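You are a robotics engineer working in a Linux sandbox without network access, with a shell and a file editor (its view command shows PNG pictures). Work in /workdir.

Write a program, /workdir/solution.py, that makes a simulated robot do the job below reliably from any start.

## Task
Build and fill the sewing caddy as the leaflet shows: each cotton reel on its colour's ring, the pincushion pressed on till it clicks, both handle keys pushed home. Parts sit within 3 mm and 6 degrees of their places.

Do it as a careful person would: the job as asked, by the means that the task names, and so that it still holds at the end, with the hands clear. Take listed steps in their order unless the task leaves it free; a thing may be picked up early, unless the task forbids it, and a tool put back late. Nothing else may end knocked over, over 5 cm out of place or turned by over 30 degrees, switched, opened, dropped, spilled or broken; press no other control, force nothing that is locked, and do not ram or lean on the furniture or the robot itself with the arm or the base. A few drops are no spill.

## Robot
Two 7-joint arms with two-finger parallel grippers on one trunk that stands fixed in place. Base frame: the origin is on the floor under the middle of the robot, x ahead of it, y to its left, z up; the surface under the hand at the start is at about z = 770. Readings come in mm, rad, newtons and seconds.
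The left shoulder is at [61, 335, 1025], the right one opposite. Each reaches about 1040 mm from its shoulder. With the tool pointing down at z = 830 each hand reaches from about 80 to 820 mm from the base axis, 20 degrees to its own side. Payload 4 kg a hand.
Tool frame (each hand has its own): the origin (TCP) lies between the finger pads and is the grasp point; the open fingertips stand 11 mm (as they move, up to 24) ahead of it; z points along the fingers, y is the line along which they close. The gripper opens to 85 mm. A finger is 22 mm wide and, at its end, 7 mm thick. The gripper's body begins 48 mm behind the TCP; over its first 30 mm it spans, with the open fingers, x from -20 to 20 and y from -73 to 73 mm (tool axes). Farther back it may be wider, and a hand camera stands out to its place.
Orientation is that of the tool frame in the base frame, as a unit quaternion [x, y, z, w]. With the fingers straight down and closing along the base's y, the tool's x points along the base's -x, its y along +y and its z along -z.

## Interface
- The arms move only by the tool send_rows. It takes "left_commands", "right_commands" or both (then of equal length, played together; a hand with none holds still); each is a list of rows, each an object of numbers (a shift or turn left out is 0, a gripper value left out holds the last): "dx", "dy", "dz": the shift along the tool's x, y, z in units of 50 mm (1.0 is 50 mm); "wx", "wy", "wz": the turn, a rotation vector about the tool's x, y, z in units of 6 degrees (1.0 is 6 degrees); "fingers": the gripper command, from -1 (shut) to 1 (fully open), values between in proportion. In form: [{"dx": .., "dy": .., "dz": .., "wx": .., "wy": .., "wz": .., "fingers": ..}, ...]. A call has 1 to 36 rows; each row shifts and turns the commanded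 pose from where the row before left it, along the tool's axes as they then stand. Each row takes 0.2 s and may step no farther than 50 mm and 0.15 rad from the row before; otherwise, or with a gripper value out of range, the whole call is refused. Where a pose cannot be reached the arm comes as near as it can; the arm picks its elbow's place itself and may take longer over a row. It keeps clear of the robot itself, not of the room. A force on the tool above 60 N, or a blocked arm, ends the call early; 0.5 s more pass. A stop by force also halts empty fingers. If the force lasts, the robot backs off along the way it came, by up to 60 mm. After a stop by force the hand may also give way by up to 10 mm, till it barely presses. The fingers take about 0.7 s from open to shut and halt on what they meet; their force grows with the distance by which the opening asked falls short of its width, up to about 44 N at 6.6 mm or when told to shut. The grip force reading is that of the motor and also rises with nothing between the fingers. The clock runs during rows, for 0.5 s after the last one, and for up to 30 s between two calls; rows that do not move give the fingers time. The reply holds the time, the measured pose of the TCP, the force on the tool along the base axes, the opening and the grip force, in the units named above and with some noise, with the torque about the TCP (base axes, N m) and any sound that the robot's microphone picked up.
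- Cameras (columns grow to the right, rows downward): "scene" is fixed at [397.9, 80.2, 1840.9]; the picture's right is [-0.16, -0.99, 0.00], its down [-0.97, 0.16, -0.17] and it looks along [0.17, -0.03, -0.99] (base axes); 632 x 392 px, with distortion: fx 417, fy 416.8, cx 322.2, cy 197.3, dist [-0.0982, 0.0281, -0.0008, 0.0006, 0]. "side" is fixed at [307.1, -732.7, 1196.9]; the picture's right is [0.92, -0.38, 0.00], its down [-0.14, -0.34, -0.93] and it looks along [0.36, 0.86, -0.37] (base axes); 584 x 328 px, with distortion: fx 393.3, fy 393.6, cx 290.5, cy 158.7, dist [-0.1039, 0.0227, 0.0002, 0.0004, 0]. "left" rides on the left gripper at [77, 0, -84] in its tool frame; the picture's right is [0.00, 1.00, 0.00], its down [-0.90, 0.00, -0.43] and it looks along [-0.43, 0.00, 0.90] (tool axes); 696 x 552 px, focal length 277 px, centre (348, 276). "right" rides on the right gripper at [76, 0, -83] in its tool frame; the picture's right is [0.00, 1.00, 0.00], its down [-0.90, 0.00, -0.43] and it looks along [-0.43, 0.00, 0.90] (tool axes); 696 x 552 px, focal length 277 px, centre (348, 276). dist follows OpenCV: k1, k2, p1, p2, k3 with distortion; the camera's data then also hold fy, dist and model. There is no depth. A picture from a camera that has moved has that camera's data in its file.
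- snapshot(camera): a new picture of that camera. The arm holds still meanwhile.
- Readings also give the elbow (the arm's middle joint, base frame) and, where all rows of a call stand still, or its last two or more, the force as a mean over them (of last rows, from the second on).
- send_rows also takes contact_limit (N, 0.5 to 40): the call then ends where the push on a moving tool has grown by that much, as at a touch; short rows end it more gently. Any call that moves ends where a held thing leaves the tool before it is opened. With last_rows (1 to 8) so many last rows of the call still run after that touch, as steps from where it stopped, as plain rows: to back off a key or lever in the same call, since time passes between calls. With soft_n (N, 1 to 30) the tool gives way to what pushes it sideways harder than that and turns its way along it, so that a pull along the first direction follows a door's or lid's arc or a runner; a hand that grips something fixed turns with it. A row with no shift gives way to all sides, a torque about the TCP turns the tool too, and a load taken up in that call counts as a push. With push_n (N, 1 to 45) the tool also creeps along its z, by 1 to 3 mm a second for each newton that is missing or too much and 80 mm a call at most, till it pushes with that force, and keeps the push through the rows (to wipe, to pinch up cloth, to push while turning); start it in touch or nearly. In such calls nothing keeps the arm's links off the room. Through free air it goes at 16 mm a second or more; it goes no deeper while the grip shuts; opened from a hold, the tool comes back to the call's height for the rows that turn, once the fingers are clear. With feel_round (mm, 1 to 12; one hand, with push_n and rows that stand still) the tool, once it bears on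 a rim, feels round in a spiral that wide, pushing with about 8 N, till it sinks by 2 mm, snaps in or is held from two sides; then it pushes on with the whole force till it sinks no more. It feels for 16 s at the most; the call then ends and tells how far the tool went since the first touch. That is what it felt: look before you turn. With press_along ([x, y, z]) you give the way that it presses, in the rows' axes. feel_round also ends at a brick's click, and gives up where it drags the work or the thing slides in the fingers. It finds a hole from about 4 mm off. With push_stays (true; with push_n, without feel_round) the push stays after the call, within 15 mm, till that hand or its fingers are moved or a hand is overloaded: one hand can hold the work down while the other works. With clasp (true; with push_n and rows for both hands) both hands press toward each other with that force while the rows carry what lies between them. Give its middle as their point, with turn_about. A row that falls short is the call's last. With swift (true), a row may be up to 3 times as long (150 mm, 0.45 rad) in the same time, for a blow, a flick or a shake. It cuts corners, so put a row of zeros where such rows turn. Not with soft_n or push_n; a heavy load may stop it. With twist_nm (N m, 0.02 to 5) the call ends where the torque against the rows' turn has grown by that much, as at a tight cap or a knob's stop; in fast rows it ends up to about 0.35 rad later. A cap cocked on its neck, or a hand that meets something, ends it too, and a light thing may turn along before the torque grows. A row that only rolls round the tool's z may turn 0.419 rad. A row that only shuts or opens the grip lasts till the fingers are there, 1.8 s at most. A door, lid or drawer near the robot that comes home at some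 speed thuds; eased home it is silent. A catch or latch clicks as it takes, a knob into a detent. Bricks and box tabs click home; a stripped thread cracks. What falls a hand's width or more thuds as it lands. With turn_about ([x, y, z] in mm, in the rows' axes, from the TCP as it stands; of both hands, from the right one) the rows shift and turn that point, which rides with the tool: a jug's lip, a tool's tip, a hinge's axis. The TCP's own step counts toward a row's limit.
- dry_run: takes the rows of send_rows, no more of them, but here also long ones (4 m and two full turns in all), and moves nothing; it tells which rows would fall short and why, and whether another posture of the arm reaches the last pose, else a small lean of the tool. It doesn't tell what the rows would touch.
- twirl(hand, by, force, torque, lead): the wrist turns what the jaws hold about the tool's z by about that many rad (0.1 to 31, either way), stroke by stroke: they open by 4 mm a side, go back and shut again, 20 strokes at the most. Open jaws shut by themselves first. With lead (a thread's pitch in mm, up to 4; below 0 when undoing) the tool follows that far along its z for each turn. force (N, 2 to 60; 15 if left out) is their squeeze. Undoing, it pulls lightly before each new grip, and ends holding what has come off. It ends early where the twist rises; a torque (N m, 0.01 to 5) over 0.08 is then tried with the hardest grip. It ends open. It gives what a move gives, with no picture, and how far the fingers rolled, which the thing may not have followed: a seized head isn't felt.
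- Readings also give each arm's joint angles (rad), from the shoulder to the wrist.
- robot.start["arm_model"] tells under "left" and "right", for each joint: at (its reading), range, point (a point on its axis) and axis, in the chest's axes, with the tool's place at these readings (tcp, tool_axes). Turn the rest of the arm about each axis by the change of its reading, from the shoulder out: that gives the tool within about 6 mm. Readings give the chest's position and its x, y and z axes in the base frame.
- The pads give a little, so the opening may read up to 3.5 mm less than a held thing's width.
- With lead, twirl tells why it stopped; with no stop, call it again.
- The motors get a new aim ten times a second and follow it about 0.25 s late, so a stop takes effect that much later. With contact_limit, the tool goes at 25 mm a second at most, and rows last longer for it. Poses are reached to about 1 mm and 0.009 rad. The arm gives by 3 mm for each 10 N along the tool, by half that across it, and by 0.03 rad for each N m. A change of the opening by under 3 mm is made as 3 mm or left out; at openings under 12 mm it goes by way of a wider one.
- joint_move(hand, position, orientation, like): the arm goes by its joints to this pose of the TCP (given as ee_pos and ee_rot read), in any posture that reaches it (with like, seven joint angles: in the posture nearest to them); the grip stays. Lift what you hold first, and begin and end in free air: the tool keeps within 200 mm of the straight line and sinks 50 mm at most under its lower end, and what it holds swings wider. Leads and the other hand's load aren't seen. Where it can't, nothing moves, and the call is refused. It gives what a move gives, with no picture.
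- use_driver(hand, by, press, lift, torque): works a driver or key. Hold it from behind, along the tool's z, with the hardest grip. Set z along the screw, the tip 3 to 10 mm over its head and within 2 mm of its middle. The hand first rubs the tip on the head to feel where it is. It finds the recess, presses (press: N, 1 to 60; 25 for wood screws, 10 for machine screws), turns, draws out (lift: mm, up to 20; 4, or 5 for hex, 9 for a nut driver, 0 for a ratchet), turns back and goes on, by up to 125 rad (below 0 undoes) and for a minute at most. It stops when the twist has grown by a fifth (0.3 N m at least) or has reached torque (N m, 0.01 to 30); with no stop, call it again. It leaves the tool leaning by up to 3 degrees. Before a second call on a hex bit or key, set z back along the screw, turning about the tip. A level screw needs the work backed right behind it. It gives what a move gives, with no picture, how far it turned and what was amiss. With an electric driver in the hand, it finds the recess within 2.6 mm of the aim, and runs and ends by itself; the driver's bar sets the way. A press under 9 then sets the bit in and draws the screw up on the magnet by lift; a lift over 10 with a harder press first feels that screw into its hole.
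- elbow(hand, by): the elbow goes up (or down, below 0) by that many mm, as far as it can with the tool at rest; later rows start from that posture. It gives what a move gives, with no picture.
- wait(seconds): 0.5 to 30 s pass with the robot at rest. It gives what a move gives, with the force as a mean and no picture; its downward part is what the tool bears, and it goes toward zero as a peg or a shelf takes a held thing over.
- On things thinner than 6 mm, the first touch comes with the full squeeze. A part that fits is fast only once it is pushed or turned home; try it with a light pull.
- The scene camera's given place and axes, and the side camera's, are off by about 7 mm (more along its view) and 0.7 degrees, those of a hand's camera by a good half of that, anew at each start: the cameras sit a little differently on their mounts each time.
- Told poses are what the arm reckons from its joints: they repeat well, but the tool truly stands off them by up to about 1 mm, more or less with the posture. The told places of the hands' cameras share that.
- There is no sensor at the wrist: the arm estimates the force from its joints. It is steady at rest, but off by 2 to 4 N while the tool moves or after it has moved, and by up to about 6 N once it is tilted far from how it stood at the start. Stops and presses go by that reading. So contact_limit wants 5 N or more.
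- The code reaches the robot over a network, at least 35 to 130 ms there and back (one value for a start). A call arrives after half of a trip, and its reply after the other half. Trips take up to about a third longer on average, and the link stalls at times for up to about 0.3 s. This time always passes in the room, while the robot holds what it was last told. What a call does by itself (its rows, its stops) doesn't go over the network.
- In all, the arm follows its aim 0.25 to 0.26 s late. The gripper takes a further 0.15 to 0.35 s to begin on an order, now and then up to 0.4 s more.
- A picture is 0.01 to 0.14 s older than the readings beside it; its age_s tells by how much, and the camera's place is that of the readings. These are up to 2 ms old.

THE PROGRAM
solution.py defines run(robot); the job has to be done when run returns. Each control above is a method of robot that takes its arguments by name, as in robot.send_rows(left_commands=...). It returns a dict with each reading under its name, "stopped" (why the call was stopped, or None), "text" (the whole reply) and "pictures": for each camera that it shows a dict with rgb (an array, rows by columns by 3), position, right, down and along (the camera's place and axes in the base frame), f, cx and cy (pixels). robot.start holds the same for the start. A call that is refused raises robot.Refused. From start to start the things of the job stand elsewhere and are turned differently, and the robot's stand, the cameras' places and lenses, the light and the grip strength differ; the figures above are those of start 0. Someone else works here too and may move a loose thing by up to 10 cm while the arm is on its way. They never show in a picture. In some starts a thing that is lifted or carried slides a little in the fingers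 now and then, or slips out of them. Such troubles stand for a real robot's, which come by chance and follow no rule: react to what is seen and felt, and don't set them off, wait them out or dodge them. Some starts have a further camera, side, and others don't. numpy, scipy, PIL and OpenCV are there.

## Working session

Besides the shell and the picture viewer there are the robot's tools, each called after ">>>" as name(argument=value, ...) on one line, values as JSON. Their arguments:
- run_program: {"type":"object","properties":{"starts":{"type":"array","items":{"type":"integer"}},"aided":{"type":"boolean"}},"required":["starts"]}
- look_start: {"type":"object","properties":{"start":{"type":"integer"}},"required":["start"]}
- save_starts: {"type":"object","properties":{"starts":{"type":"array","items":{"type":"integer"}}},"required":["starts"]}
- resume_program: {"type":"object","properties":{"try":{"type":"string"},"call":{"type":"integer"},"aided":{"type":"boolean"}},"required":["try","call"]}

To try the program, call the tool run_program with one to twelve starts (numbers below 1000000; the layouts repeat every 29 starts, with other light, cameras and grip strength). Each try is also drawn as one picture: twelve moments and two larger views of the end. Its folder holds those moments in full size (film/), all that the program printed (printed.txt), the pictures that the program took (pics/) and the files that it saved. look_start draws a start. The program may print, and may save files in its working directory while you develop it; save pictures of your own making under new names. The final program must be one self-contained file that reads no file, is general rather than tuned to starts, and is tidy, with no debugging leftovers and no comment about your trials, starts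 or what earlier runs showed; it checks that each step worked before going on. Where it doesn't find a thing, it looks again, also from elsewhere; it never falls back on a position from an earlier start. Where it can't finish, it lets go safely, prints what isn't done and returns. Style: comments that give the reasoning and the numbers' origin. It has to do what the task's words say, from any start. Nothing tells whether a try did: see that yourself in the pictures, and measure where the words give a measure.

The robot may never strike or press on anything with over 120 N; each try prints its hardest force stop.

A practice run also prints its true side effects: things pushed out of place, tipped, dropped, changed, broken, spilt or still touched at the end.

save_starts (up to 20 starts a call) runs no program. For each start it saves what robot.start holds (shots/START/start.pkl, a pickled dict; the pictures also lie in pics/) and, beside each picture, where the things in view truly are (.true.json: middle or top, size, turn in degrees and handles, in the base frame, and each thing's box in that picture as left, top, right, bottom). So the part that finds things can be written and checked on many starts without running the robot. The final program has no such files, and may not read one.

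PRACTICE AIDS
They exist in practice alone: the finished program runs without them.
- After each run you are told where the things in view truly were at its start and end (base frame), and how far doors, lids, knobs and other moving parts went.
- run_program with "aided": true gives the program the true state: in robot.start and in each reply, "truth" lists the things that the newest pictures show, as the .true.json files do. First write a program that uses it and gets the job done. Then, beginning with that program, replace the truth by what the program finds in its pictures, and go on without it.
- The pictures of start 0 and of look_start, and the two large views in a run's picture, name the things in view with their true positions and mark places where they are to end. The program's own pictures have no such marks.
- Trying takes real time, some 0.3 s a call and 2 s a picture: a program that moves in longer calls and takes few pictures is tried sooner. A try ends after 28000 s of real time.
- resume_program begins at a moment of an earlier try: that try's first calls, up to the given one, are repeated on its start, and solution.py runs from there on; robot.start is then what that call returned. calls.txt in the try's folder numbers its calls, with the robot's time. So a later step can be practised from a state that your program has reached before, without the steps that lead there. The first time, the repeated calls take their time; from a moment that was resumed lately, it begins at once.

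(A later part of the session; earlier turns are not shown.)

>>> run_program(starts=[68,69,70,71,72,73,74,75,76,77,78,79])

```text
start 68: the program ran to its end; ended at 1293 s after 684 calls; force stops 0; side effects: none; picture: runs/018_start68/film.png
truly, at the start (base frame, mm): sewing caddy base middle [560.0, 13.0, 795.0], turned 78.0 degrees; caddy divider middle [660.0, 391.0, 802.0], turned -82.0 degrees; caddy upright middle [634.0, 476.0, 845.0], turned 108.0 degrees; handle key middle [573.0, 379.0, 803.0], turned 8.0 degrees; caddy divider middle [668.0, 331.0, 802.0], turned -82.0 degrees; caddy upright middle [758.0, 344.0, 851.0], turned -82.0 degrees; handle key middle [581.0, 319.0, 803.0], turned 8.0 degrees; caddy handle bar middle [684.0, 255.0, 812.0], turned 8.0 degrees; spool pin middle [773.0, -190.0, 817.0], turned -91.0 degrees; red cotton reel middle [706.0, -309.0, 820.0], turned -91.0 degrees; spool pin middle [772.0, -232.0, 817.0], turned -91.0 degrees; yellow cotton reel middle [648.0, -200.0, 820.0], turned -91.0 degrees; spool pin middle [771.0, -274.0, 817.0], turned -91.0 degrees; green cotton reel middle [645.0, -344.0, 820.0], turned -91.0 degrees; spool pin middle [771.0, -316.0, 817.0], turned -91.0 degrees; blue cotton reel middle [707.0, -237.0, 820.0], turned -91.0 degrees
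truly, at the end (base frame, mm): sewing caddy base middle [560.0, 13.0, 795.0], turned 78.0 degrees; caddy divider middle [588.0, -30.0, 805.0], turned 78.0 degrees; caddy upright middle [535.0, -106.0, 855.0], turned 78.0 degrees; handle key middle [535.0, -104.0, 919.0], turned -102.0 degrees; caddy divider middle [604.0, 41.0, 805.0], turned -102.0 degrees; caddy upright middle [586.0, 132.0, 855.0], turned 78.0 degrees; handle key middle [586.0, 130.0, 919.0], turned 78.0 degrees; caddy handle bar middle [561.0, 13.0, 906.0], turned -102.0 degrees; spool pin middle [534.0, 117.0, 824.0], turned -53.0 degrees; red cotton reel middle [495.0, -71.0, 832.0], turned -62.0 degrees; spool pin middle [524.0, 70.0, 824.0], turned -62.0 degrees; yellow cotton reel middle [504.0, -23.0, 832.0], turned -65.0 degrees; spool pin middle [514.0, 23.0, 824.0], turned 153.0 degrees; green cotton reel middle [514.0, 22.0, 832.0], turned -52.0 degrees; spool pin middle [504.0, -24.0, 824.0], turned -42.0 degrees; blue cotton reel middle [525.0, 70.0, 832.0], turned -64.0 degrees
Trouble: the divider slipped out of the left hand
Trouble: the divider slipped out of the left hand
Trouble: the thimble isn't where it was
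Trouble: the thimble slipped out of the right hand
Trouble: the pin slipped out of the right hand
Trouble: the upright slipped out of the left hand
Trouble: the upright missed its seat
Trouble: the key slipped out of the left hand
The caddy is built and filled.

start 69: the program ran to its end; ended at 1570 s after 728 calls; force stops 0; side effects: none; picture: runs/018_start69/film.png
truly, at the start (base frame, mm): sewing caddy base middle [563.0, 12.0, 795.0], turned 69.0 degrees; caddy divider middle [655.0, 400.0, 802.0], turned -90.0 degrees; caddy upright middle [761.0, 449.0, 845.0], turned -107.0 degrees; handle key middle [567.0, 400.0, 803.0], turned 0.0 degrees; caddy divider middle [655.0, 340.0, 802.0], turned -90.0 degrees; caddy upright middle [745.0, 340.0, 851.0], turned -90.0 degrees; handle key middle [567.0, 340.0, 803.0], turned 0.0 degrees; caddy handle bar middle [660.0, 262.0, 812.0], turned 0.0 degrees; spool pin middle [687.0, -197.0, 817.0], turned -84.0 degrees; red cotton reel middle [635.0, -323.0, 820.0], turned -84.0 degrees; spool pin middle [692.0, -239.0, 817.0], turned -84.0 degrees; yellow cotton reel middle [564.0, -222.0, 820.0], turned -84.0 degrees; spool pin middle [696.0, -281.0, 817.0], turned -84.0 degrees; green cotton reel middle [579.0, -365.0, 820.0], turned -84.0 degrees; spool pin middle [701.0, -322.0, 817.0], turned -84.0 degrees; blue cotton reel middle [628.0, -252.0, 820.0], turned -84.0 degrees
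truly, at the end (base frame, mm): sewing caddy base middle [563.0, 12.0, 795.0], turned 69.0 degrees; caddy divider middle [584.0, -34.0, 805.0], turned -111.0 degrees; caddy upright middle [520.0, -102.0, 855.0], turned -111.0 degrees; handle key middle [521.0, -100.0, 919.0], turned -111.0 degrees; caddy divider middle [610.0, 33.0, 805.0], turned -111.0 degrees; caddy upright middle [606.0, 126.0, 855.0], turned -111.0 degrees; handle key middle [595.0, 98.0, 919.0], turned 69.0 degrees; caddy handle bar middle [563.0, 12.0, 906.0], turned -111.0 degrees; spool pin middle [553.0, 119.0, 824.0], turned 164.0 degrees; red cotton reel middle [485.0, -60.0, 832.0], turned -50.0 degrees; spool pin middle [536.0, 75.0, 825.0], turned -51.0 degrees; yellow cotton reel middle [502.0, -16.0, 832.0], turned -69.0 degrees; spool pin middle [519.0, 29.0, 824.0], turned -51.0 degrees; green cotton reel middle [519.0, 30.0, 832.0], turned -35.0 degrees; spool pin middle [502.0, -16.0, 824.0], turned 124.0 degrees; blue cotton reel middle [536.0, 75.0, 832.0], turned 90.0 degrees
Trouble: the divider slipped out of the left hand
Trouble: the pin slipped out of the right hand
Trouble: the pin slipped out of the right hand
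Trouble: the pin slipped out of the right hand
Trouble: the reel slipped out of the right hand
Trouble: the key slipped out of the left hand
Trouble: there is no place to put the key
Trouble: the key slipped out of the left hand
Trouble: the key isn't where it was
Trouble: no hand can take the key as it lies
Trouble: no hand can take the key as it lies
Not done: key

start 70: the program ran to its end; ended at 1497 s after 742 calls; force stops 0; side effects: none; picture: runs/018_start70/film.png
truly, at the start (base frame, mm): sewing caddy base middle [570.0, -45.0, 795.0], turned -73.0 degrees; caddy divider middle [655.0, 300.0, 802.0], turned -90.0 degrees; caddy upright middle [713.0, 349.0, 845.0], turned 32.0 degrees; handle key middle [567.0, 300.0, 803.0], turned 0.0 degrees; caddy divider middle [655.0, 240.0, 802.0], turned -90.0 degrees; caddy upright middle [799.0, 226.0, 845.0], turned 10.0 degrees; handle key middle [567.0, 240.0, 803.0], turned 0.0 degrees; caddy handle bar middle [660.0, 162.0, 812.0], turned 0.0 degrees; spool pin middle [739.0, -300.0, 817.0], turned -104.0 degrees; red cotton reel middle [648.0, -401.0, 820.0], turned -104.0 degrees; spool pin middle [729.0, -341.0, 817.0], turned -104.0 degrees; yellow cotton reel middle [615.0, -282.0, 820.0], turned -104.0 degrees; spool pin middle [720.0, -382.0, 817.0], turned -104.0 degrees; green cotton reel middle [581.0, -422.0, 820.0], turned -104.0 degrees; spool pin middle [710.0, -422.0, 817.0], turned -104.0 degrees; blue cotton reel middle [665.0, -331.0, 820.0], turned -104.0 degrees
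truly, at the end (base frame, mm): sewing caddy base middle [570.0, -45.0, 795.0], turned -73.0 degrees; caddy divider middle [525.0, -21.0, 805.0], turned -73.0 degrees; caddy upright middle [535.0, 72.0, 855.0], turned -73.0 degrees; handle key middle [536.0, 70.0, 919.0], turned 107.0 degrees; caddy divider middle [546.0, -90.0, 805.0], turned -73.0 degrees; caddy upright middle [605.0, -162.0, 855.0], turned -73.0 degrees; handle key middle [604.0, -158.0, 919.0], turned -73.0 degrees; caddy handle bar middle [570.0, -45.0, 906.0], turned -73.0 degrees; spool pin middle [643.0, -123.0, 824.0], turned -92.0 degrees; red cotton reel middle [588.0, 61.0, 832.0], turned -61.0 degrees; spool pin middle [629.0, -77.0, 824.0], turned -74.0 degrees; yellow cotton reel middle [601.0, 15.0, 832.0], turned -53.0 degrees; spool pin middle [615.0, -32.0, 825.0], turned -75.0 degrees; green cotton reel middle [614.0, -32.0, 832.0], turned -33.0 degrees; spool pin middle [602.0, 15.0, 824.0], turned -63.0 degrees; blue cotton reel middle [630.0, -77.0, 832.0], turned -58.0 degrees
Trouble: the ribbon spool slipped out of the right hand
Trouble: the pincushion slipped out of the right hand
Trouble: the reel slipped out of the right hand
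Trouble: the upright slipped out of the left hand
Trouble: the upright slipped out of the left hand
Trouble: the handle bar slipped out of the left hand
The caddy is built and filled.

start 71: the program ran to its end; ended at 1112 s after 597 calls; force stops 0; side effects: none; picture: runs/018_start71/film.png
truly, at the start (base frame, mm): sewing caddy base middle [639.0, -5.0, 795.0], turned 72.0 degrees; caddy divider middle [637.0, 362.0, 802.0], turned -92.0 degrees; caddy upright middle [650.0, 438.0, 845.0], turned 69.0 degrees; handle key middle [549.0, 365.0, 803.0], turned -2.0 degrees; caddy divider middle [635.0, 302.0, 802.0], turned -92.0 degrees; caddy upright middle [725.0, 299.0, 851.0], turned -92.0 degrees; handle key middle [547.0, 305.0, 803.0], turned -2.0 degrees; caddy handle bar middle [637.0, 224.0, 812.0], turned -2.0 degrees; spool pin middle [701.0, -246.0, 817.0], turned -79.0 degrees; red cotton reel middle [661.0, -376.0, 820.0], turned -79.0 degrees; spool pin middle [710.0, -287.0, 817.0], turned -79.0 degrees; yellow cotton reel middle [581.0, -282.0, 820.0], turned -79.0 degrees; spool pin middle [718.0, -328.0, 817.0], turned -79.0 degrees; green cotton reel middle [609.0, -423.0, 820.0], turned -79.0 degrees; spool pin middle [726.0, -369.0, 817.0], turned -79.0 degrees; blue cotton reel middle [647.0, -305.0, 820.0], turned -79.0 degrees
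truly, at the end (base frame, mm): sewing caddy base middle [639.0, -5.0, 795.0], turned 72.0 degrees; caddy divider middle [663.0, -51.0, 805.0], turned -108.0 degrees; caddy upright middle [602.0, -121.0, 855.0], turned 72.0 degrees; handle key middle [602.0, -119.0, 919.0], turned -108.0 degrees; caddy divider middle [685.0, 18.0, 805.0], turned -108.0 degrees; caddy upright middle [677.0, 111.0, 855.0], turned -108.0 degrees; handle key middle [676.0, 107.0, 919.0], turned 72.0 degrees; caddy handle bar middle [639.0, -6.0, 906.0], turned 72.0 degrees; spool pin middle [624.0, 101.0, 824.0], turned -48.0 degrees; red cotton reel middle [565.0, -81.0, 832.0], turned -50.0 degrees; spool pin middle [609.0, 55.0, 824.0], turned -48.0 degrees; yellow cotton reel middle [579.0, -36.0, 832.0], turned -50.0 degrees; spool pin middle [594.0, 10.0, 824.0], turned -48.0 degrees; green cotton reel middle [594.0, 11.0, 832.0], turned -15.0 degrees; spool pin middle [580.0, -36.0, 824.0], turned -48.0 degrees; blue cotton reel middle [608.0, 55.0, 832.0], turned -26.0 degrees
Trouble: the pincushion slipped out of the right hand
Trouble: the reel slipped out of the right hand
Trouble: the reel slipped out of the right hand
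Trouble: the reel slipped out of the right hand
The caddy is built and filled.

start 72: the program ran to its end; ended at 1956 s after 913 calls; force stops 0; side effects: none; picture: runs/018_start72/film.png
truly, at the start (base frame, mm): sewing caddy base middle [693.0, -95.0, 795.0], turned -173.0 degrees; caddy divider middle [679.0, 291.0, 802.0], turned -103.0 degrees; caddy upright middle [709.0, 407.0, 845.0], turned -14.0 degrees; handle key middle [593.0, 310.0, 803.0], turned -13.0 degrees; caddy divider middle [665.0, 232.0, 802.0], turned -103.0 degrees; caddy upright middle [753.0, 212.0, 851.0], turned -103.0 degrees; handle key middle [579.0, 252.0, 803.0], turned -13.0 degrees; caddy handle bar middle [653.0, 155.0, 812.0], turned -13.0 degrees; spool pin middle [669.0, -266.0, 817.0], turned -78.0 degrees; red cotton reel middle [630.0, -396.0, 820.0], turned -78.0 degrees; spool pin middle [677.0, -307.0, 817.0], turned -78.0 degrees; yellow cotton reel middle [549.0, -303.0, 820.0], turned -78.0 degrees; spool pin middle [686.0, -348.0, 817.0], turned -78.0 degrees; green cotton reel middle [579.0, -444.0, 820.0], turned -78.0 degrees; spool pin middle [695.0, -389.0, 817.0], turned -78.0 degrees; blue cotton reel middle [615.0, -326.0, 820.0], turned -78.0 degrees
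truly, at the end (base frame, mm): sewing caddy base middle [694.0, -95.0, 795.0], turned -173.0 degrees; caddy divider middle [725.0, -54.0, 805.0], turned -173.0 degrees; caddy upright middle [815.0, -81.0, 855.0], turned 7.0 degrees; handle key middle [811.0, -81.0, 919.0], turned 6.0 degrees; caddy divider middle [653.0, -63.0, 805.0], turned -173.0 degrees; caddy upright middle [572.0, -109.0, 855.0], turned -173.0 degrees; handle key middle [575.0, -109.0, 920.0], turned -173.0 degrees; caddy handle bar middle [693.0, -94.0, 906.0], turned 7.0 degrees; spool pin middle [603.0, -153.0, 825.0], turned -66.0 degrees; red cotton reel middle [795.0, -130.0, 832.0], turned -95.0 degrees; spool pin middle [651.0, -148.0, 825.0], turned -58.0 degrees; yellow cotton reel middle [746.0, -135.0, 832.0], turned 36.0 degrees; spool pin middle [699.0, -142.0, 824.0], turned -46.0 degrees; green cotton reel middle [699.0, -141.0, 832.0], turned 129.0 degrees; spool pin middle [746.0, -136.0, 824.0], turned -59.0 degrees; blue cotton reel middle [652.0, -148.0, 832.0], turned -51.0 degrees
Trouble: the divider slipped out of the left hand
Trouble: the thimble slipped out of the right hand
Trouble: the pincushion slipped out of the right hand
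Trouble: the pincushion slipped out of the right hand
Trouble: the pin slipped out of the right hand
Trouble: the pin slipped out of the right hand
Trouble: the reel slipped out of the right hand
Trouble: the reel slipped out of the right hand
Trouble: the reel slipped out of the right hand
Trouble: the reel slipped out of the right hand
Trouble: the upright slipped out of the left hand
Trouble: the handle bar slipped out of the right hand
Trouble: the key slipped out of the left hand
Trouble: the key slipped out of the left hand
The caddy is built and filled.

start 73: the program ran to its end; ended at 2703 s after 857 calls; force stops 0; side effects: none; picture: runs/018_start73/film.png
truly, at the start (base frame, mm): sewing caddy base middle [679.0, 85.0, 795.0], turned 69.0 degrees; caddy divider middle [681.0, 481.0, 802.0], turned -101.0 degrees; caddy upright middle [769.0, 465.0, 851.0], turned -101.0 degrees; handle key middle [594.0, 498.0, 803.0], turned -11.0 degrees; caddy divider middle [670.0, 422.0, 802.0], turned -101.0 degrees; caddy upright middle [758.0, 406.0, 851.0], turned -101.0 degrees; handle key middle [583.0, 439.0, 803.0], turned -11.0 degrees; caddy handle bar middle [660.0, 345.0, 812.0], turned -11.0 degrees; spool pin middle [680.0, -124.0, 817.0], turned -89.0 degrees; red cotton reel middle [617.0, -245.0, 820.0], turned -89.0 degrees; spool pin middle [680.0, -166.0, 817.0], turned -89.0 degrees; yellow cotton reel middle [555.0, -138.0, 820.0], turned -89.0 degrees; spool pin middle [681.0, -208.0, 817.0], turned -89.0 degrees; green cotton reel middle [558.0, -282.0, 820.0], turned -89.0 degrees; spool pin middle [682.0, -250.0, 817.0], turned -89.0 degrees; blue cotton reel middle [616.0, -173.0, 820.0], turned -89.0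 degrees
truly, at the end (base frame, mm): sewing caddy base middle [679.0, 85.0, 795.0], turned 69.0 degrees; caddy divider middle [699.0, 38.0, 805.0], turned -111.0 degrees; caddy upright middle [634.0, -29.0, 855.0], turned -111.0 degrees; handle key middle [594.0, 498.0, 803.0], turned -11.0 degrees; caddy divider middle [726.0, 105.0, 805.0], turned -111.0 degrees; caddy upright middle [685.0, 133.0, 821.0], turned 165.0 degrees; handle key middle [583.0, 439.0, 803.0], turned -11.0 degrees; caddy handle bar middle [660.0, 345.0, 812.0], turned -11.0 degrees; spool pin middle [669.0, 192.0, 825.0], turned -96.0 degrees; red cotton reel middle [600.0, 12.0, 832.0], turned -73.0 degrees; spool pin middle [652.0, 146.0, 825.0], turned -93.0 degrees; yellow cotton reel middle [618.0, 57.0, 832.0], turned -52.0 degrees; spool pin middle [635.0, 102.0, 824.0], turned -62.0 degrees; green cotton reel middle [635.0, 101.0, 832.0], turned -11.0 degrees; spool pin middle [618.0, 57.0, 824.0], turned -62.0 degrees; blue cotton reel middle [652.0, 145.0, 832.0], turned -39.0 degrees
Trouble: the divider slipped out of the left hand
Trouble: the thimble slipped out of the left hand
Trouble: the pin slipped out of the right hand
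Trouble: the upright slipped out of the left hand
Trouble: the upright isn't where it was
Trouble: the upright isn't where it was
Trouble: the upright isn't where it was
Trouble: the fingers closed to 0.0 mm on the upright
Trouble: the fingers closed to 0.0 mm on the upright
Trouble: the fingers closed to 0.0 mm on the upright
Trouble: the fingers closed to 0.0 mm on the upright
Trouble: the fingers closed to 0.0 mm on the upright
Trouble: the fingers closed to 0.0 mm on the upright
Trouble: the fingers closed to 0.0 mm on the upright
Trouble: the fingers closed to 0.0 mm on the upright
Trouble: the fingers closed to 0.0 mm on the upright
Trouble: the fingers closed to 0.0 mm on the upright
Trouble: the fingers closed to 0.0 mm on the upright
Stopped: there is no end to the trouble with the upright
Not done: upright, handle bar, key, key

start 74: the program ran to its end; ended at 1257 s after 676 calls; force stops 0; side effects: none; picture: runs/018_start74/film.png
truly, at the start (base frame, mm): sewing caddy base middle [612.0, -4.0, 795.0], turned -10.0 degrees; caddy divider middle [665.0, 389.0, 802.0], turned -90.0 degrees; caddy upright middle [624.0, 450.0, 845.0], turned 73.0 degrees; handle key middle [577.0, 389.0, 803.0], turned 0.0 degrees; caddy divider middle [665.0, 329.0, 802.0], turned -90.0 degrees; caddy upright middle [529.0, 362.0, 845.0], turned 174.0 degrees; handle key middle [577.0, 329.0, 803.0], turned 0.0 degrees; caddy handle bar middle [670.0, 251.0, 812.0], turned 0.0 degrees; spool pin middle [648.0, -187.0, 817.0], turned -84.0 degrees; red cotton reel middle [596.0, -313.0, 820.0], turned -84.0 degrees; spool pin middle [652.0, -229.0, 817.0], turned -84.0 degrees; yellow cotton reel middle [525.0, -213.0, 820.0], turned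 -84.0 degrees; spool pin middle [657.0, -270.0, 817.0], turned -84.0 degrees; green cotton reel middle [541.0, -356.0, 820.0], turned -84.0 degrees; spool pin middle [662.0, -312.0, 817.0], turned -84.0 degrees; blue cotton reel middle [588.0, -242.0, 820.0], turned -84.0 degrees
truly, at the end (base frame, mm): sewing caddy base middle [612.0, -4.0, 795.0], turned -10.0 degrees; caddy divider middle [570.0, -33.0, 805.0], turned 170.0 degrees; caddy upright middle [732.0, -24.0, 855.0], turned -10.0 degrees; handle key middle [494.0, 17.0, 919.0], turned 170.0 degrees; caddy divider middle [641.0, -46.0, 805.0], turned -10.0 degrees; caddy upright middle [492.0, 17.0, 855.0], turned 170.0 degrees; handle key middle [728.0, -24.0, 919.0], turned -10.0 degrees; caddy handle bar middle [611.0, -3.0, 906.0], turned -10.0 degrees; spool pin middle [714.0, 26.0, 824.0], turned -89.0 degrees; red cotton reel middle [526.0, 59.0, 832.0], turned -50.0 degrees; spool pin middle [667.0, 35.0, 824.0], turned -60.0 degrees; yellow cotton reel middle [572.0, 51.0, 832.0], turned -61.0 degrees; spool pin middle [620.0, 43.0, 824.0], turned -60.0 degrees; green cotton reel middle [620.0, 42.0, 832.0], turned -49.0 degrees; spool pin middle [573.0, 51.0, 824.0], turned -39.0 degrees; blue cotton reel middle [666.0, 34.0, 832.0], turned -41.0 degrees
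Trouble: the divider slipped out of the left hand
Trouble: the divider slipped out of the left hand
Trouble: the ribbon spool slipped out of the right hand
Trouble: the pincushion slipped out of the left hand
Trouble: the reel slipped out of the right hand
Trouble: the key isn't where it was
Trouble: the key slipped out of the left hand
Trouble: the key slipped out of the left hand
The caddy is built and filled.

start 75: the program ran to its end; ended at 1141 s after 601 calls; force stops 0; side effects: none; picture: runs/018_start75/film.png
truly, at the start (base frame, mm): sewing caddy base middle [553.0, 2.0, 795.0], turned -33.0 degrees; caddy divider middle [673.0, 384.0, 802.0], turned -91.0 degrees; caddy upright middle [672.0, 453.0, 845.0], turned 50.0 degrees; handle key middle [585.0, 385.0, 803.0], turned -1.0 degrees; caddy divider middle [672.0, 324.0, 802.0], turned -91.0 degrees; caddy upright middle [762.0, 322.0, 851.0], turned -91.0 degrees; handle key middle [584.0, 325.0, 803.0], turned -1.0 degrees; caddy handle bar middle [676.0, 246.0, 812.0], turned -1.0 degrees; spool pin middle [588.0, -199.0, 817.0], turned -59.0 degrees; red cotton reel middle [594.0, -336.0, 820.0], turned -59.0 degrees; spool pin middle [610.0, -236.0, 817.0], turned -59.0 degrees; yellow cotton reel middle [487.0, -274.0, 820.0], turned -59.0 degrees; spool pin middle [631.0, -272.0, 817.0], turned -59.0 degrees; green cotton reel middle [561.0, -397.0, 820.0], turned -59.0 degrees; spool pin middle [653.0, -308.0, 817.0], turned -59.0 degrees; blue cotton reel middle [557.0, -274.0, 820.0], turned -59.0 degrees
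truly, at the end (base frame, mm): sewing caddy base middle [553.0, 2.0, 795.0], turned -33.0 degrees; caddy divider middle [503.0, -8.0, 805.0], turned -33.0 degrees; caddy upright middle [451.0, 69.0, 855.0], turned -33.0 degrees; handle key middle [452.0, 68.0, 919.0], turned 147.0 degrees; caddy divider middle [563.0, -48.0, 805.0], turned 147.0 degrees; caddy upright middle [655.0, -65.0, 855.0], turned 146.0 degrees; handle key middle [652.0, -64.0, 919.0], turned -33.0 degrees; caddy handle bar middle [553.0, 2.0, 906.0], turned -33.0 degrees; spool pin middle [659.0, -11.0, 824.0], turned -62.0 degrees; red cotton reel middle [497.0, 94.0, 832.0], turned -35.0 degrees; spool pin middle [618.0, 15.0, 824.0], turned -34.0 degrees; yellow cotton reel middle [537.0, 68.0, 832.0], turned -45.0 degrees; spool pin middle [578.0, 41.0, 824.0], turned -23.0 degrees; green cotton reel middle [578.0, 43.0, 832.0], turned -23.0 degrees; spool pin middle [538.0, 68.0, 824.0], turned -24.0 degrees; blue cotton reel middle [617.0, 15.0, 832.0], turned -45.0 degrees
Trouble: the divider slipped out of the left hand
Trouble: the pin slipped out of the right hand
Trouble: the reel slipped out of the right hand
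The caddy is built and filled.

start 76: the program ran to its end; ended at 1393 s after 675 calls; force stops 0; side effects: none; picture: runs/018_start76/film.png
truly, at the start (base frame, mm): sewing caddy base middle [581.0, -31.0, 795.0], turned 166.0 degrees; caddy divider middle [624.0, 377.0, 802.0], turned -90.0 degrees; caddy upright middle [714.0, 377.0, 851.0], turned -90.0 degrees; handle key middle [536.0, 376.0, 803.0], turned 0.0 degrees; caddy divider middle [624.0, 317.0, 802.0], turned -90.0 degrees; caddy upright middle [714.0, 317.0, 851.0], turned -90.0 degrees; handle key middle [536.0, 316.0, 803.0], turned 0.0 degrees; caddy handle bar middle [630.0, 239.0, 812.0], turned 0.0 degrees; spool pin middle [655.0, -231.0, 817.0], turned -72.0 degrees; red cotton reel middle [629.0, -365.0, 820.0], turned -72.0 degrees; spool pin middle [668.0, -271.0, 817.0], turned -72.0 degrees; yellow cotton reel middle [540.0, -281.0, 820.0], turned -72.0 degrees; spool pin middle [680.0, -311.0, 817.0], turned -72.0 degrees; green cotton reel middle [583.0, -418.0, 820.0], turned -72.0 degrees; spool pin middle [693.0, -351.0, 817.0], turned -72.0 degrees; blue cotton reel middle [608.0, -297.0, 820.0], turned -72.0 degrees
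truly, at the end (base frame, mm): sewing caddy base middle [581.0, -31.0, 795.0], turned 166.0 degrees; caddy divider middle [625.0, -5.0, 805.0], turned 165.0 degrees; caddy upright middle [700.0, -61.0, 855.0], turned 166.0 degrees; handle key middle [696.0, -60.0, 919.0], turned -14.0 degrees; caddy divider middle [555.0, 13.0, 805.0], turned 166.0 degrees; caddy upright middle [463.0, -1.0, 855.0], turned 166.0 degrees; handle key middle [465.0, -1.0, 920.0], turned 166.0 degrees; caddy handle bar middle [581.0, -31.0, 906.0], turned -14.0 degrees; spool pin middle [477.0, -53.0, 824.0], turned -43.0 degrees; red cotton reel middle [663.0, -100.0, 832.0], turned 26.0 degrees; spool pin middle [523.0, -64.0, 825.0], turned -54.0 degrees; yellow cotton reel middle [616.0, -88.0, 832.0], turned 102.0 degrees; spool pin middle [570.0, -76.0, 825.0], turned -45.0 degrees; green cotton reel middle [571.0, -76.0, 832.0], turned -35.0 degrees; spool pin middle [616.0, -88.0, 824.0], turned -44.0 degrees; blue cotton reel middle [524.0, -64.0, 832.0], turned -54.0 degrees
Trouble: the divider slipped out of the left hand
Trouble: the reel slipped out of the right hand
Trouble: the reel slipped out of the right hand
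Trouble: the upright slipped out of the left hand
Trouble: the key slipped out of the left hand
Trouble: the key slipped out of the right hand
The caddy is built and filled.

start 77: the program ran to its end; ended at 1924 s after 930 calls; force stops 0; side effects: none; picture: runs/018_start77/film.png
truly, at the start (base frame, mm): sewing caddy base middle [635.0, 23.0, 795.0], turned 81.0 degrees; caddy divider middle [681.0, 389.0, 802.0], turned -92.0 degrees; caddy upright middle [741.0, 454.0, 845.0], turned -68.0 degrees; handle key middle [593.0, 392.0, 803.0], turned -2.0 degrees; caddy divider middle [679.0, 330.0, 802.0], turned -92.0 degrees; caddy upright middle [769.0, 327.0, 851.0], turned -92.0 degrees; handle key middle [591.0, 332.0, 803.0], turned -2.0 degrees; caddy handle bar middle [682.0, 251.0, 812.0], turned -2.0 degrees; spool pin middle [693.0, -191.0, 817.0], turned -88.0 degrees; red cotton reel middle [632.0, -313.0, 820.0], turned -88.0 degrees; spool pin middle [695.0, -233.0, 817.0], turned -88.0 degrees; yellow cotton reel middle [569.0, -207.0, 820.0], turned -88.0 degrees; spool pin middle [696.0, -275.0, 817.0], turned -88.0 degrees; green cotton reel middle [574.0, -351.0, 820.0], turned -88.0 degrees; spool pin middle [697.0, -317.0, 817.0], turned -88.0 degrees; blue cotton reel middle [630.0, -241.0, 820.0], turned -88.0 degrees
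truly, at the end (base frame, mm): sewing caddy base middle [635.0, 22.0, 795.0], turned 81.0 degrees; caddy divider middle [665.0, -19.0, 805.0], turned -99.0 degrees; caddy upright middle [617.0, -98.0, 855.0], turned -99.0 degrees; handle key middle [617.0, -96.0, 919.0], turned -98.0 degrees; caddy divider middle [676.0, 53.0, 805.0], turned 81.0 degrees; caddy upright middle [653.0, 143.0, 855.0], turned 81.0 degrees; handle key middle [652.0, 140.0, 919.0], turned 81.0 degrees; caddy handle bar middle [635.0, 22.0, 906.0], turned -98.0 degrees; spool pin middle [603.0, 125.0, 824.0], turned -64.0 degrees; red cotton reel middle [575.0, -65.0, 832.0], turned -59.0 degrees; spool pin middle [595.0, 77.0, 824.0], turned -59.0 degrees; yellow cotton reel middle [582.0, -19.0, 832.0], turned -71.0 degrees; spool pin middle [588.0, 29.0, 824.0], turned -58.0 degrees; green cotton reel middle [588.0, 30.0, 832.0], turned -61.0 degrees; spool pin middle [581.0, -18.0, 825.0], turned -59.0 degrees; blue cotton reel middle [595.0, 77.0, 832.0], turned -66.0 degrees
Trouble: the divider slipped out of the left hand
Trouble: the thimble slipped out of the left hand
Trouble: there is no place to put the thimble
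Trouble: the right hand fell short of where it was to go
Trouble: the thimble met something over its seat
Trouble: the thimble isn't where it was
Trouble: the thimble slipped out of the left hand
Trouble: the pincushion slipped out of the right hand
Trouble: the reel slipped out of the right hand
Trouble: the reel isn't where it was
Trouble: the upright slipped out of the left hand
Trouble: the upright missed its seat
Trouble: the key slipped out of the left hand
The caddy is built and filled.

start 78: the program ran to its end; ended at 1218 s after 637 calls; force stops 0; side effects: none; picture: runs/018_start78/film.png
truly, at the start (base frame, mm): sewing caddy base middle [570.0, 64.0, 795.0], turned 143.0 degrees; caddy divider middle [629.0, 432.0, 802.0], turned -96.0 degrees; caddy upright middle [718.0, 422.0, 851.0], turned -96.0 degrees; handle key middle [541.0, 442.0, 803.0], turned -6.0 degrees; caddy divider middle [622.0, 372.0, 802.0], turned -96.0 degrees; caddy upright middle [712.0, 363.0, 851.0], turned -96.0 degrees; handle key middle [535.0, 382.0, 803.0], turned -6.0 degrees; caddy handle bar middle [619.0, 294.0, 812.0], turned -6.0 degrees; spool pin middle [724.0, -188.0, 817.0], turned -99.0 degrees; red cotton reel middle [641.0, -295.0, 820.0], turned -99.0 degrees; spool pin middle [718.0, -229.0, 817.0], turned -99.0 degrees; yellow cotton reel middle [599.0, -179.0, 820.0], turned -99.0 degrees; spool pin middle [711.0, -271.0, 817.0], turned -99.0 degrees; green cotton reel middle [576.0, -321.0, 820.0], turned -99.0 degrees; spool pin middle [704.0, -312.0, 817.0], turned -99.0 degrees; blue cotton reel middle [652.0, -224.0, 820.0], turned -99.0 degrees
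truly, at the end (base frame, mm): sewing caddy base middle [570.0, 64.0, 795.0], turned 143.0 degrees; caddy divider middle [622.0, 72.0, 805.0], turned -37.0 degrees; caddy upright middle [668.0, -9.0, 855.0], turned 143.0 degrees; handle key middle [665.0, -7.0, 919.0], turned -37.0 degrees; caddy divider middle [564.0, 115.0, 805.0], turned -37.0 degrees; caddy upright middle [473.0, 137.0, 855.0], turned -37.0 degrees; handle key middle [475.0, 136.0, 919.0], turned 143.0 degrees; caddy handle bar middle [570.0, 64.0, 906.0], turned -37.0 degrees; spool pin middle [465.0, 84.0, 824.0], turned -66.0 degrees; red cotton reel middle [620.0, -31.0, 832.0], turned -78.0 degrees; spool pin middle [504.0, 55.0, 824.0], turned -52.0 degrees; yellow cotton reel middle [581.0, -1.0, 832.0], turned -96.0 degrees; spool pin middle [543.0, 26.0, 824.0], turned -70.0 degrees; green cotton reel middle [543.0, 27.0, 832.0], turned -79.0 degrees; spool pin middle [581.0, -2.0, 824.0], turned -68.0 degrees; blue cotton reel middle [504.0, 56.0, 832.0], turned -86.0 degrees
Trouble: the ribbon spool slipped out of the right hand
Trouble: the pincushion isn't where it was
Trouble: the pin slipped out of the right hand
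The caddy is built and filled.

start 79: the program ran to its end; ended at 1208 s after 662 calls; force stops 0; side effects: none; picture: runs/018_start79/film.png
truly, at the start (base frame, mm): sewing caddy base middle [650.0, -29.0, 795.0], turned 14.0 degrees; caddy divider middle [672.0, 345.0, 802.0], turned -92.0 degrees; caddy upright middle [789.0, 401.0, 845.0], turned -169.0 degrees; handle key middle [584.0, 348.0, 803.0], turned -2.0 degrees; caddy divider middle [669.0, 285.0, 802.0], turned -92.0 degrees; caddy upright middle [759.0, 282.0, 851.0], turned -92.0 degrees; handle key middle [582.0, 288.0, 803.0], turned -2.0 degrees; caddy handle bar middle [672.0, 207.0, 812.0], turned -2.0 degrees; spool pin middle [684.0, -234.0, 817.0], turned -79.0 degrees; red cotton reel middle [644.0, -364.0, 820.0], turned -79.0 degrees; spool pin middle [692.0, -275.0, 817.0], turned -79.0 degrees; yellow cotton reel middle [564.0, -270.0, 820.0], turned -79.0 degrees; spool pin middle [700.0, -316.0, 817.0], turned -79.0 degrees; green cotton reel middle [592.0, -411.0, 820.0], turned -79.0 degrees; spool pin middle [708.0, -358.0, 817.0], turned -79.0 degrees; blue cotton reel middle [630.0, -293.0, 820.0], turned -79.0 degrees
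truly, at the end (base frame, mm): sewing caddy base middle [651.0, -28.0, 795.0], turned 14.0 degrees; caddy divider middle [625.0, -72.0, 805.0], turned -166.0 degrees; caddy upright middle [533.0, -58.0, 855.0], turned -166.0 degrees; handle key middle [535.0, -58.0, 919.0], turned -166.0 degrees; caddy divider middle [695.0, -54.0, 805.0], turned -166.0 degrees; caddy upright middle [769.0, 2.0, 855.0], turned -166.0 degrees; handle key middle [766.0, 1.0, 919.0], turned 14.0 degrees; caddy handle bar middle [650.0, -28.0, 906.0], turned 14.0 degrees; spool pin middle [732.0, 41.0, 824.0], turned -89.0 degrees; red cotton reel middle [546.0, -7.0, 832.0], turned -45.0 degrees; spool pin middle [686.0, 29.0, 824.0], turned -46.0 degrees; yellow cotton reel middle [593.0, 6.0, 832.0], turned -70.0 degrees; spool pin middle [640.0, 17.0, 824.0], turned -45.0 degrees; green cotton reel middle [639.0, 17.0, 832.0], turned -48.0 degrees; spool pin middle [593.0, 5.0, 824.0], turned 160.0 degrees; blue cotton reel middle [686.0, 29.0, 832.0], turned -15.0 degrees
Trouble: the divider slipped out of the left hand
Trouble: the pin slipped out of the right hand
Trouble: the pin slipped out of the right hand
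Trouble: the reel slipped out of the right hand
Trouble: the handle bar slipped out of the left hand
Trouble: the key missed its hole
Trouble: the key missed its hole
Trouble: the key isn't where it was
The caddy is built and filled.
```

```bash
cd /workdir; n=$(grep -n '===== key' runs/018_start69/log.txt | head -1 | cut -d: -f1); W=210 ./L 18 69 | awk -F: -v n=$n '$1>=n' | grep -v '   spot\|first' | head -60
```

```text
897:===== key
898:plan key left tilt 5 w 16 cost 3.4 head 0 
901:review wood rack 0.92/84 (659.30 331.15 795.77 | -89.78 -0.03 0.01)
902:review key 0.85/80 (-9.97 -104.89 0.03 | 90.05 -0.02 -0.00)
905:review wood rack 0.82/80 (659.27 330.53 795.81 | -89.96 0.03 -0.07)
906:review key 0.76/104 (-9.96 -104.80 -0.00 | 89.90 -0.01 -0.00)
911:GRIP key 16.0 [-0.2  -0.31  0.03]
913:DROPPING key 7
917:TROUBLE the key slipped out of the left hand call 577
933:SPOT key 13.3 0.62/271 (441.85 235.59 777.07 | -140.41 -0.95 -5.41) 0 None
934:plan key left tilt 9 w 16 cost 3.9 head 39 
938:review key 0.72/77 (451.57 244.35 769.33 | -140.15 -0.92 -5.38)
942:review key 0.64/93 (450.79 243.92 769.36 | -140.53 -0.93 -5.34)
946:GRIP key 16.0 [-0.44 -0.28 -0.15]
952:  slid? 0.41/75 2.3 0.53/47 4.0 (-6.18 4.00 0.28 | -55.60 0.05 -0.11)
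953:line_up key base (562.48 12.59 806.05 | 69.28 0.12 0.30) [0.79/262, 0.76/196] held (-7.00 4.43 -0.00 | -53.51 -0.02 -0.11) [0.33/24, 0.75/23]
957:  slid? 0.25/50 -0.9 0.58/87 6.6 (4.85 4.62 -0.20 | 56.72 -0.01 -0.01)
958:line_up key base (562.48 12.59 806.05 | 69.28 0.12 0.30) [0.43/65, 0.40/174] held (5.64 4.53 -0.15 | 56.00 0.02 0.00) [0.73/52, 0.36/35]
961:line_up key base (562.48 12.59 806.05 | 69.28 0.12 0.30) [0.37/65, 0.41/174] held (0.04 -0.10 0.01 | -0.22 0.03 0.01) [0.74/52, 0.42/34]
965:  slid? 0.40/79 2.2 0.48/84 4.1 (1.16 -0.54 -0.03 | 4.30 0.05 -0.01)
966:line_up key base (562.17 12.65 806.31 | 69.18 0.16 0.28) [0.79/249, 0.77/174] held (2.82 -2.10 -0.32 | 5.94 -0.02 -0.03) [0.52/56, 0.40/28]
971:line_up key base (561.86 12.88 806.36 | 69.19 0.14 0.34) [0.80/249, 0.80/233] held (-0.72 0.87 0.03 | -0.33 0.03 -0.01) [0.61/56, 0.36/9]
975:line_up key base (561.93 12.87 806.25 | 69.18 0.12 0.35) [0.76/254, 0.82/120] held (0.16 -0.13 -0.04 | 0.08 0.04 -0.02) [0.54/56, 0.34/27]
982:  slid? 0.47/83 3.9 0.55/49 4.3 (-6.25 4.07 0.05 | -53.98 -0.02 -0.03)
983:line_up key base (562.31 12.59 806.15 | 69.12 0.18 0.24) [0.78/261, 0.78/195] held (0.29 -0.40 -0.04 | 0.02 0.01 -0.01) [0.53/56, 0.34/27]
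987:  slid? 0.55/66 5.0 0.74/35 6.6 (-24.21 -6.68 -0.00 | -58.80 -0.04 -0.06)
988:line_up key base (562.41 12.54 806.19 | 69.12 0.17 0.22) [0.80/261, 0.78/231] held (-23.69 -5.25 0.07 | -59.58 -0.02 -0.04) [0.94/25, 0.26/10]
992:  slid? 0.41/61 2.1 0.52/54 4.1 (-7.27 2.79 0.38 | 31.81 0.03 -0.04)
993:line_up key base (562.35 12.55 806.22 | 69.13 0.16 0.23) [0.79/261, 0.82/113] held (-6.98 2.68 0.47 | 31.50 0.04 -0.04) [0.34/37, 0.93/17]
994:TROUBLE there is no place to put the key call 625
998:===== key
999:plan key left tilt 10 w 16 cost 2.8 head 0 
1002:review wood rack 0.88/87 (658.94 330.33 795.83 | -89.93 -0.02 -0.04)
1003:review key 0.77/76 (-70.04 -103.22 0.02 | 89.84 -0.00 -0.00)
1006:review wood rack 0.75/69 (659.07 330.92 795.89 | -89.64 -0.05 0.01)
1007:review key 0.75/103 (-70.05 -104.49 -0.02 | 89.87 -0.00 0.00)
1011:GRIP key 16.0 [-0.18  0.49  0.82]
1014:DROPPING key 0
1018:TROUBLE the key slipped out of the left hand call 640
1031:SPOT key 15.0 0.64/288 (566.61 399.30 804.13 | -1.10 -0.01 -0.00) 0 None
1032:plan key left tilt 10 w 16 cost 2.8 head -1 
1035:review key 0.87/76 (555.02 399.40 796.66 | -1.34 -0.02 -0.01)
1038:review key 0.76/104 (555.20 399.44 796.59 | -0.68 -0.02 -0.01)
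1042:GRIP key 16.0 [-0.13 -0.31 -0.89]
1048:  slid? 0.53/128 6.5 0.65/114 9.4 (-2.75 3.31 -0.02 | 1.26 -0.09 0.01)
1049:line_up key base (562.26 13.37 806.24 | 69.16 -0.23 0.24) [0.79/155, 0.70/361] held (-0.94 2.61 -0.42 | 0.45 0.01 -0.07) [0.78/64, 0.49/50]
1057:SLID 1 level -1.84 [-12.12   0.48  -1.98] short 12 [0.4 4.  1.6]
1062:CHECK key [0.58/57, 0.55/82] (-13.73 0.57 0.57 | -0.43 -0.06 -0.18)
1072:PINCH 27.5 [ 0.4  2.5 -0.9]
1077:CHECK key [0.75/43, 0.87/67] (-0.29 -1.10 -1.59 | 0.17 -0.39 0.42)
1078:===== key
1079:plan key right tilt 22 w 16 cost 5.6 head 69 
1083:review key 0.22/68 (599.72 105.77 921.70 | 64.85 28.18 -1.74)
1084:TROUBLE the key isn't where it was call 687
1101:SPOT key 3.0 0.12/207 (604.25 120.66 921.88 | 69.11 28.23 0.27) 0 None
1127:SPOT key 3.0 0.12/207 (604.25 120.66 921.88 | 69.11 28.23 0.27) 0 None
1144:SPOT key 3.0 0.15/112 (604.25 120.66 921.88 | 69.11 28.23 0.27) 0 None
1152:SPOT key 4.6 0.48/146 (534.58 -72.12 811.09 | -111.99 7.32 -3.76) 2 None
1153:blocker None
1154:DRAG key None
```

```bash
cd /workdir; n=$(grep -n 'upright slipped' runs/018_start73/log.txt | head -1 | cut -d: -f1); W=190 ./L 18 73 | awk -F: -v n=$n '$1>=n' | grep -v 'first' | head -40
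```

```text
672:TROUBLE the upright slipped out of the left hand call 446
684:   spot upright 0.45/324 7.5 gap -30.3 False False True 0  None (841.45 132.50 841.97 | 90.25 -0.35 0.01)
686:   spot upright 0.44/309 6.8 gap -25.5 False False True 0  None (834.42 132.40 853.99 | 90.20 -0.35 0.02)
688:   spot upright 0.45/321 6.7 gap -28.1 False False True 0 lean None (836.71 132.44 847.89 | 90.22 -0.35 -1.55)
690:   spot upright 0.54/236 8.5 gap -35.8 False False True 2 lean None (825.59 132.15 891.40 | 0.28 12.73 0.37)
692:   spot upright 0.56/255 9.7 gap -34.9 False False True 2 lean None (823.93 132.14 890.24 | 0.33 17.90 0.41)
694:   spot upright 0.54/233 8.6 gap -39.7 False False True 2 lean None (833.21 132.21 886.75 | 0.29 15.48 0.36)
695:SPOT upright 3.0 0.07/351 (722.49 199.26 909.89 | -111.81 -0.19 -0.25) 0 None
697:   spot upright 0.45/312 7.5 gap -34.2 False False True 0  None (845.78 132.52 841.98 | 90.22 -0.35 -0.01)
699:   spot upright 0.45/332 7.7 gap -28.2 False False True 0  None (839.07 132.49 842.01 | 90.20 -0.34 0.01)
701:   spot upright 0.44/307 7.0 gap -39.2 False False True 0  None (852.14 132.59 836.01 | 90.16 -0.35 0.01)
703:   spot upright 0.45/293 7.1 gap -39.6 False False True 0  None (859.62 132.61 835.98 | 90.17 -0.35 -0.01)
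705:   spot upright 0.45/321 6.7 gap -28.1 False False True 0 lean None (836.71 132.44 847.89 | 90.22 -0.35 -1.55)
707:   spot upright 0.43/216 4.0 gap -34.3 False False True 1 lean None (847.41 142.26 881.33 | -0.04 -28.99 0.41)
709:   spot upright 0.43/216 4.0 gap -34.1 False False True 1 lean None (847.31 142.27 881.54 | -0.01 -29.09 0.53)
711:   spot upright 0.63/341 15.2 gap -39.5 False False True 2  None (928.43 121.16 787.11 | 0.17 0.09 0.09)
713:   spot upright 0.59/368 14.0 gap -38.0 False False True 2  None (918.72 121.14 787.13 | 0.17 0.15 0.07)
715:   spot upright 0.47/392 8.6 gap -39.3 False False True 2  None (921.72 119.86 785.64 | 178.67 0.08 0.10)
717:   spot upright 0.54/302 9.6 gap -39.7 False False True 2 lean None (922.26 133.02 807.61 | 0.23 2.87 0.33)
719:   spot upright 0.51/329 8.8 gap -40.0 False False True 2 lean None (914.53 132.98 807.75 | 0.20 2.97 0.39)
721:   spot upright 0.53/309 9.5 gap -39.7 False False True 2 lean None (919.13 133.00 807.74 | 0.21 3.03 0.35)
723:   spot upright 0.54/236 8.5 gap -35.8 False False True 2 lean None (825.59 132.15 891.40 | 0.28 12.73 0.37)
725:   spot upright 0.56/255 9.7 gap -34.9 False False True 2 lean None (823.93 132.14 890.24 | 0.33 17.90 0.41)
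727:   spot upright 0.54/233 8.6 gap -39.7 False False True 2 lean None (833.21 132.21 886.75 | 0.29 15.48 0.36)
729:   spot upright 0.65/112 8.5 gap 40.0 False False True 2 lean None (933.29 302.32 891.15 | -175.99 -4.25 4.76)
731:   spot upright 0.62/134 8.5 gap 40.0 False False True 2 lean None (959.71 301.88 862.72 | -176.42 -8.68 4.80)
733:   spot upright 0.57/135 7.2 gap 40.0 False False True 2 lean None (989.01 324.03 845.18 | -173.97 6.62 1.43)
734:SPOT upright 3.0 0.07/351 (722.49 199.26 909.89 | -111.81 -0.19 -0.25) 0 None
744:   spot upright 0.42/160 3.9 gap -18.8 False False True 0 lean None (833.88 133.30 864.00 | 87.34 0.67 4.98)
746:   spot upright 0.44/136 4.1 gap -30.8 False False True 0 lean None (846.29 132.74 862.97 | 87.36 0.64 4.78)
747:   spot upright 0.45/95 2.9 gap -14.3 False False True 2 lean None (623.54 107.31 802.13 | -106.69 -24.64 -8.83)
748:SPOT upright 3.0 0.10/247 (722.49 199.26 909.89 | -111.81 -0.19 -0.25) 0 None
750:   spot upright 0.42/160 3.9 gap -18.8 False False True 0 lean None (833.88 133.30 864.00 | 87.34 0.67 4.98)
752:   spot upright 0.44/136 4.1 gap -30.8 False False True 0 lean None (846.29 132.74 862.97 | 87.36 0.64 4.78)
754:   spot upright 0.46/281 6.6 gap -29.0 False True True 1  None (840.82 51.36 776.76 | -89.15 -0.02 0.00)
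756:   spot upright 0.55/281 10.3 gap -39.6 False False True 2  None (916.54 116.81 785.64 | -2.65 0.01 -0.15)
758:   spot upright 0.45/366 7.1 gap -39.2 False False True 2  None (906.99 117.57 784.71 | 176.88 0.06 -0.06)
760:   spot upright 0.55/281 10.3 gap -39.7 False False True 2  None (916.36 116.81 785.42 | -2.64 -0.01 -0.12)
762:   spot upright 0.45/368 7.3 gap -39.4 False False True 2  None (906.74 117.54 784.42 | 176.89 0.06 -0.08)
764:   spot upright 0.54/253 8.7 gap -39.9 False False True 2 lean None (898.66 129.67 803.33 | -2.56 3.48 -0.72)
```

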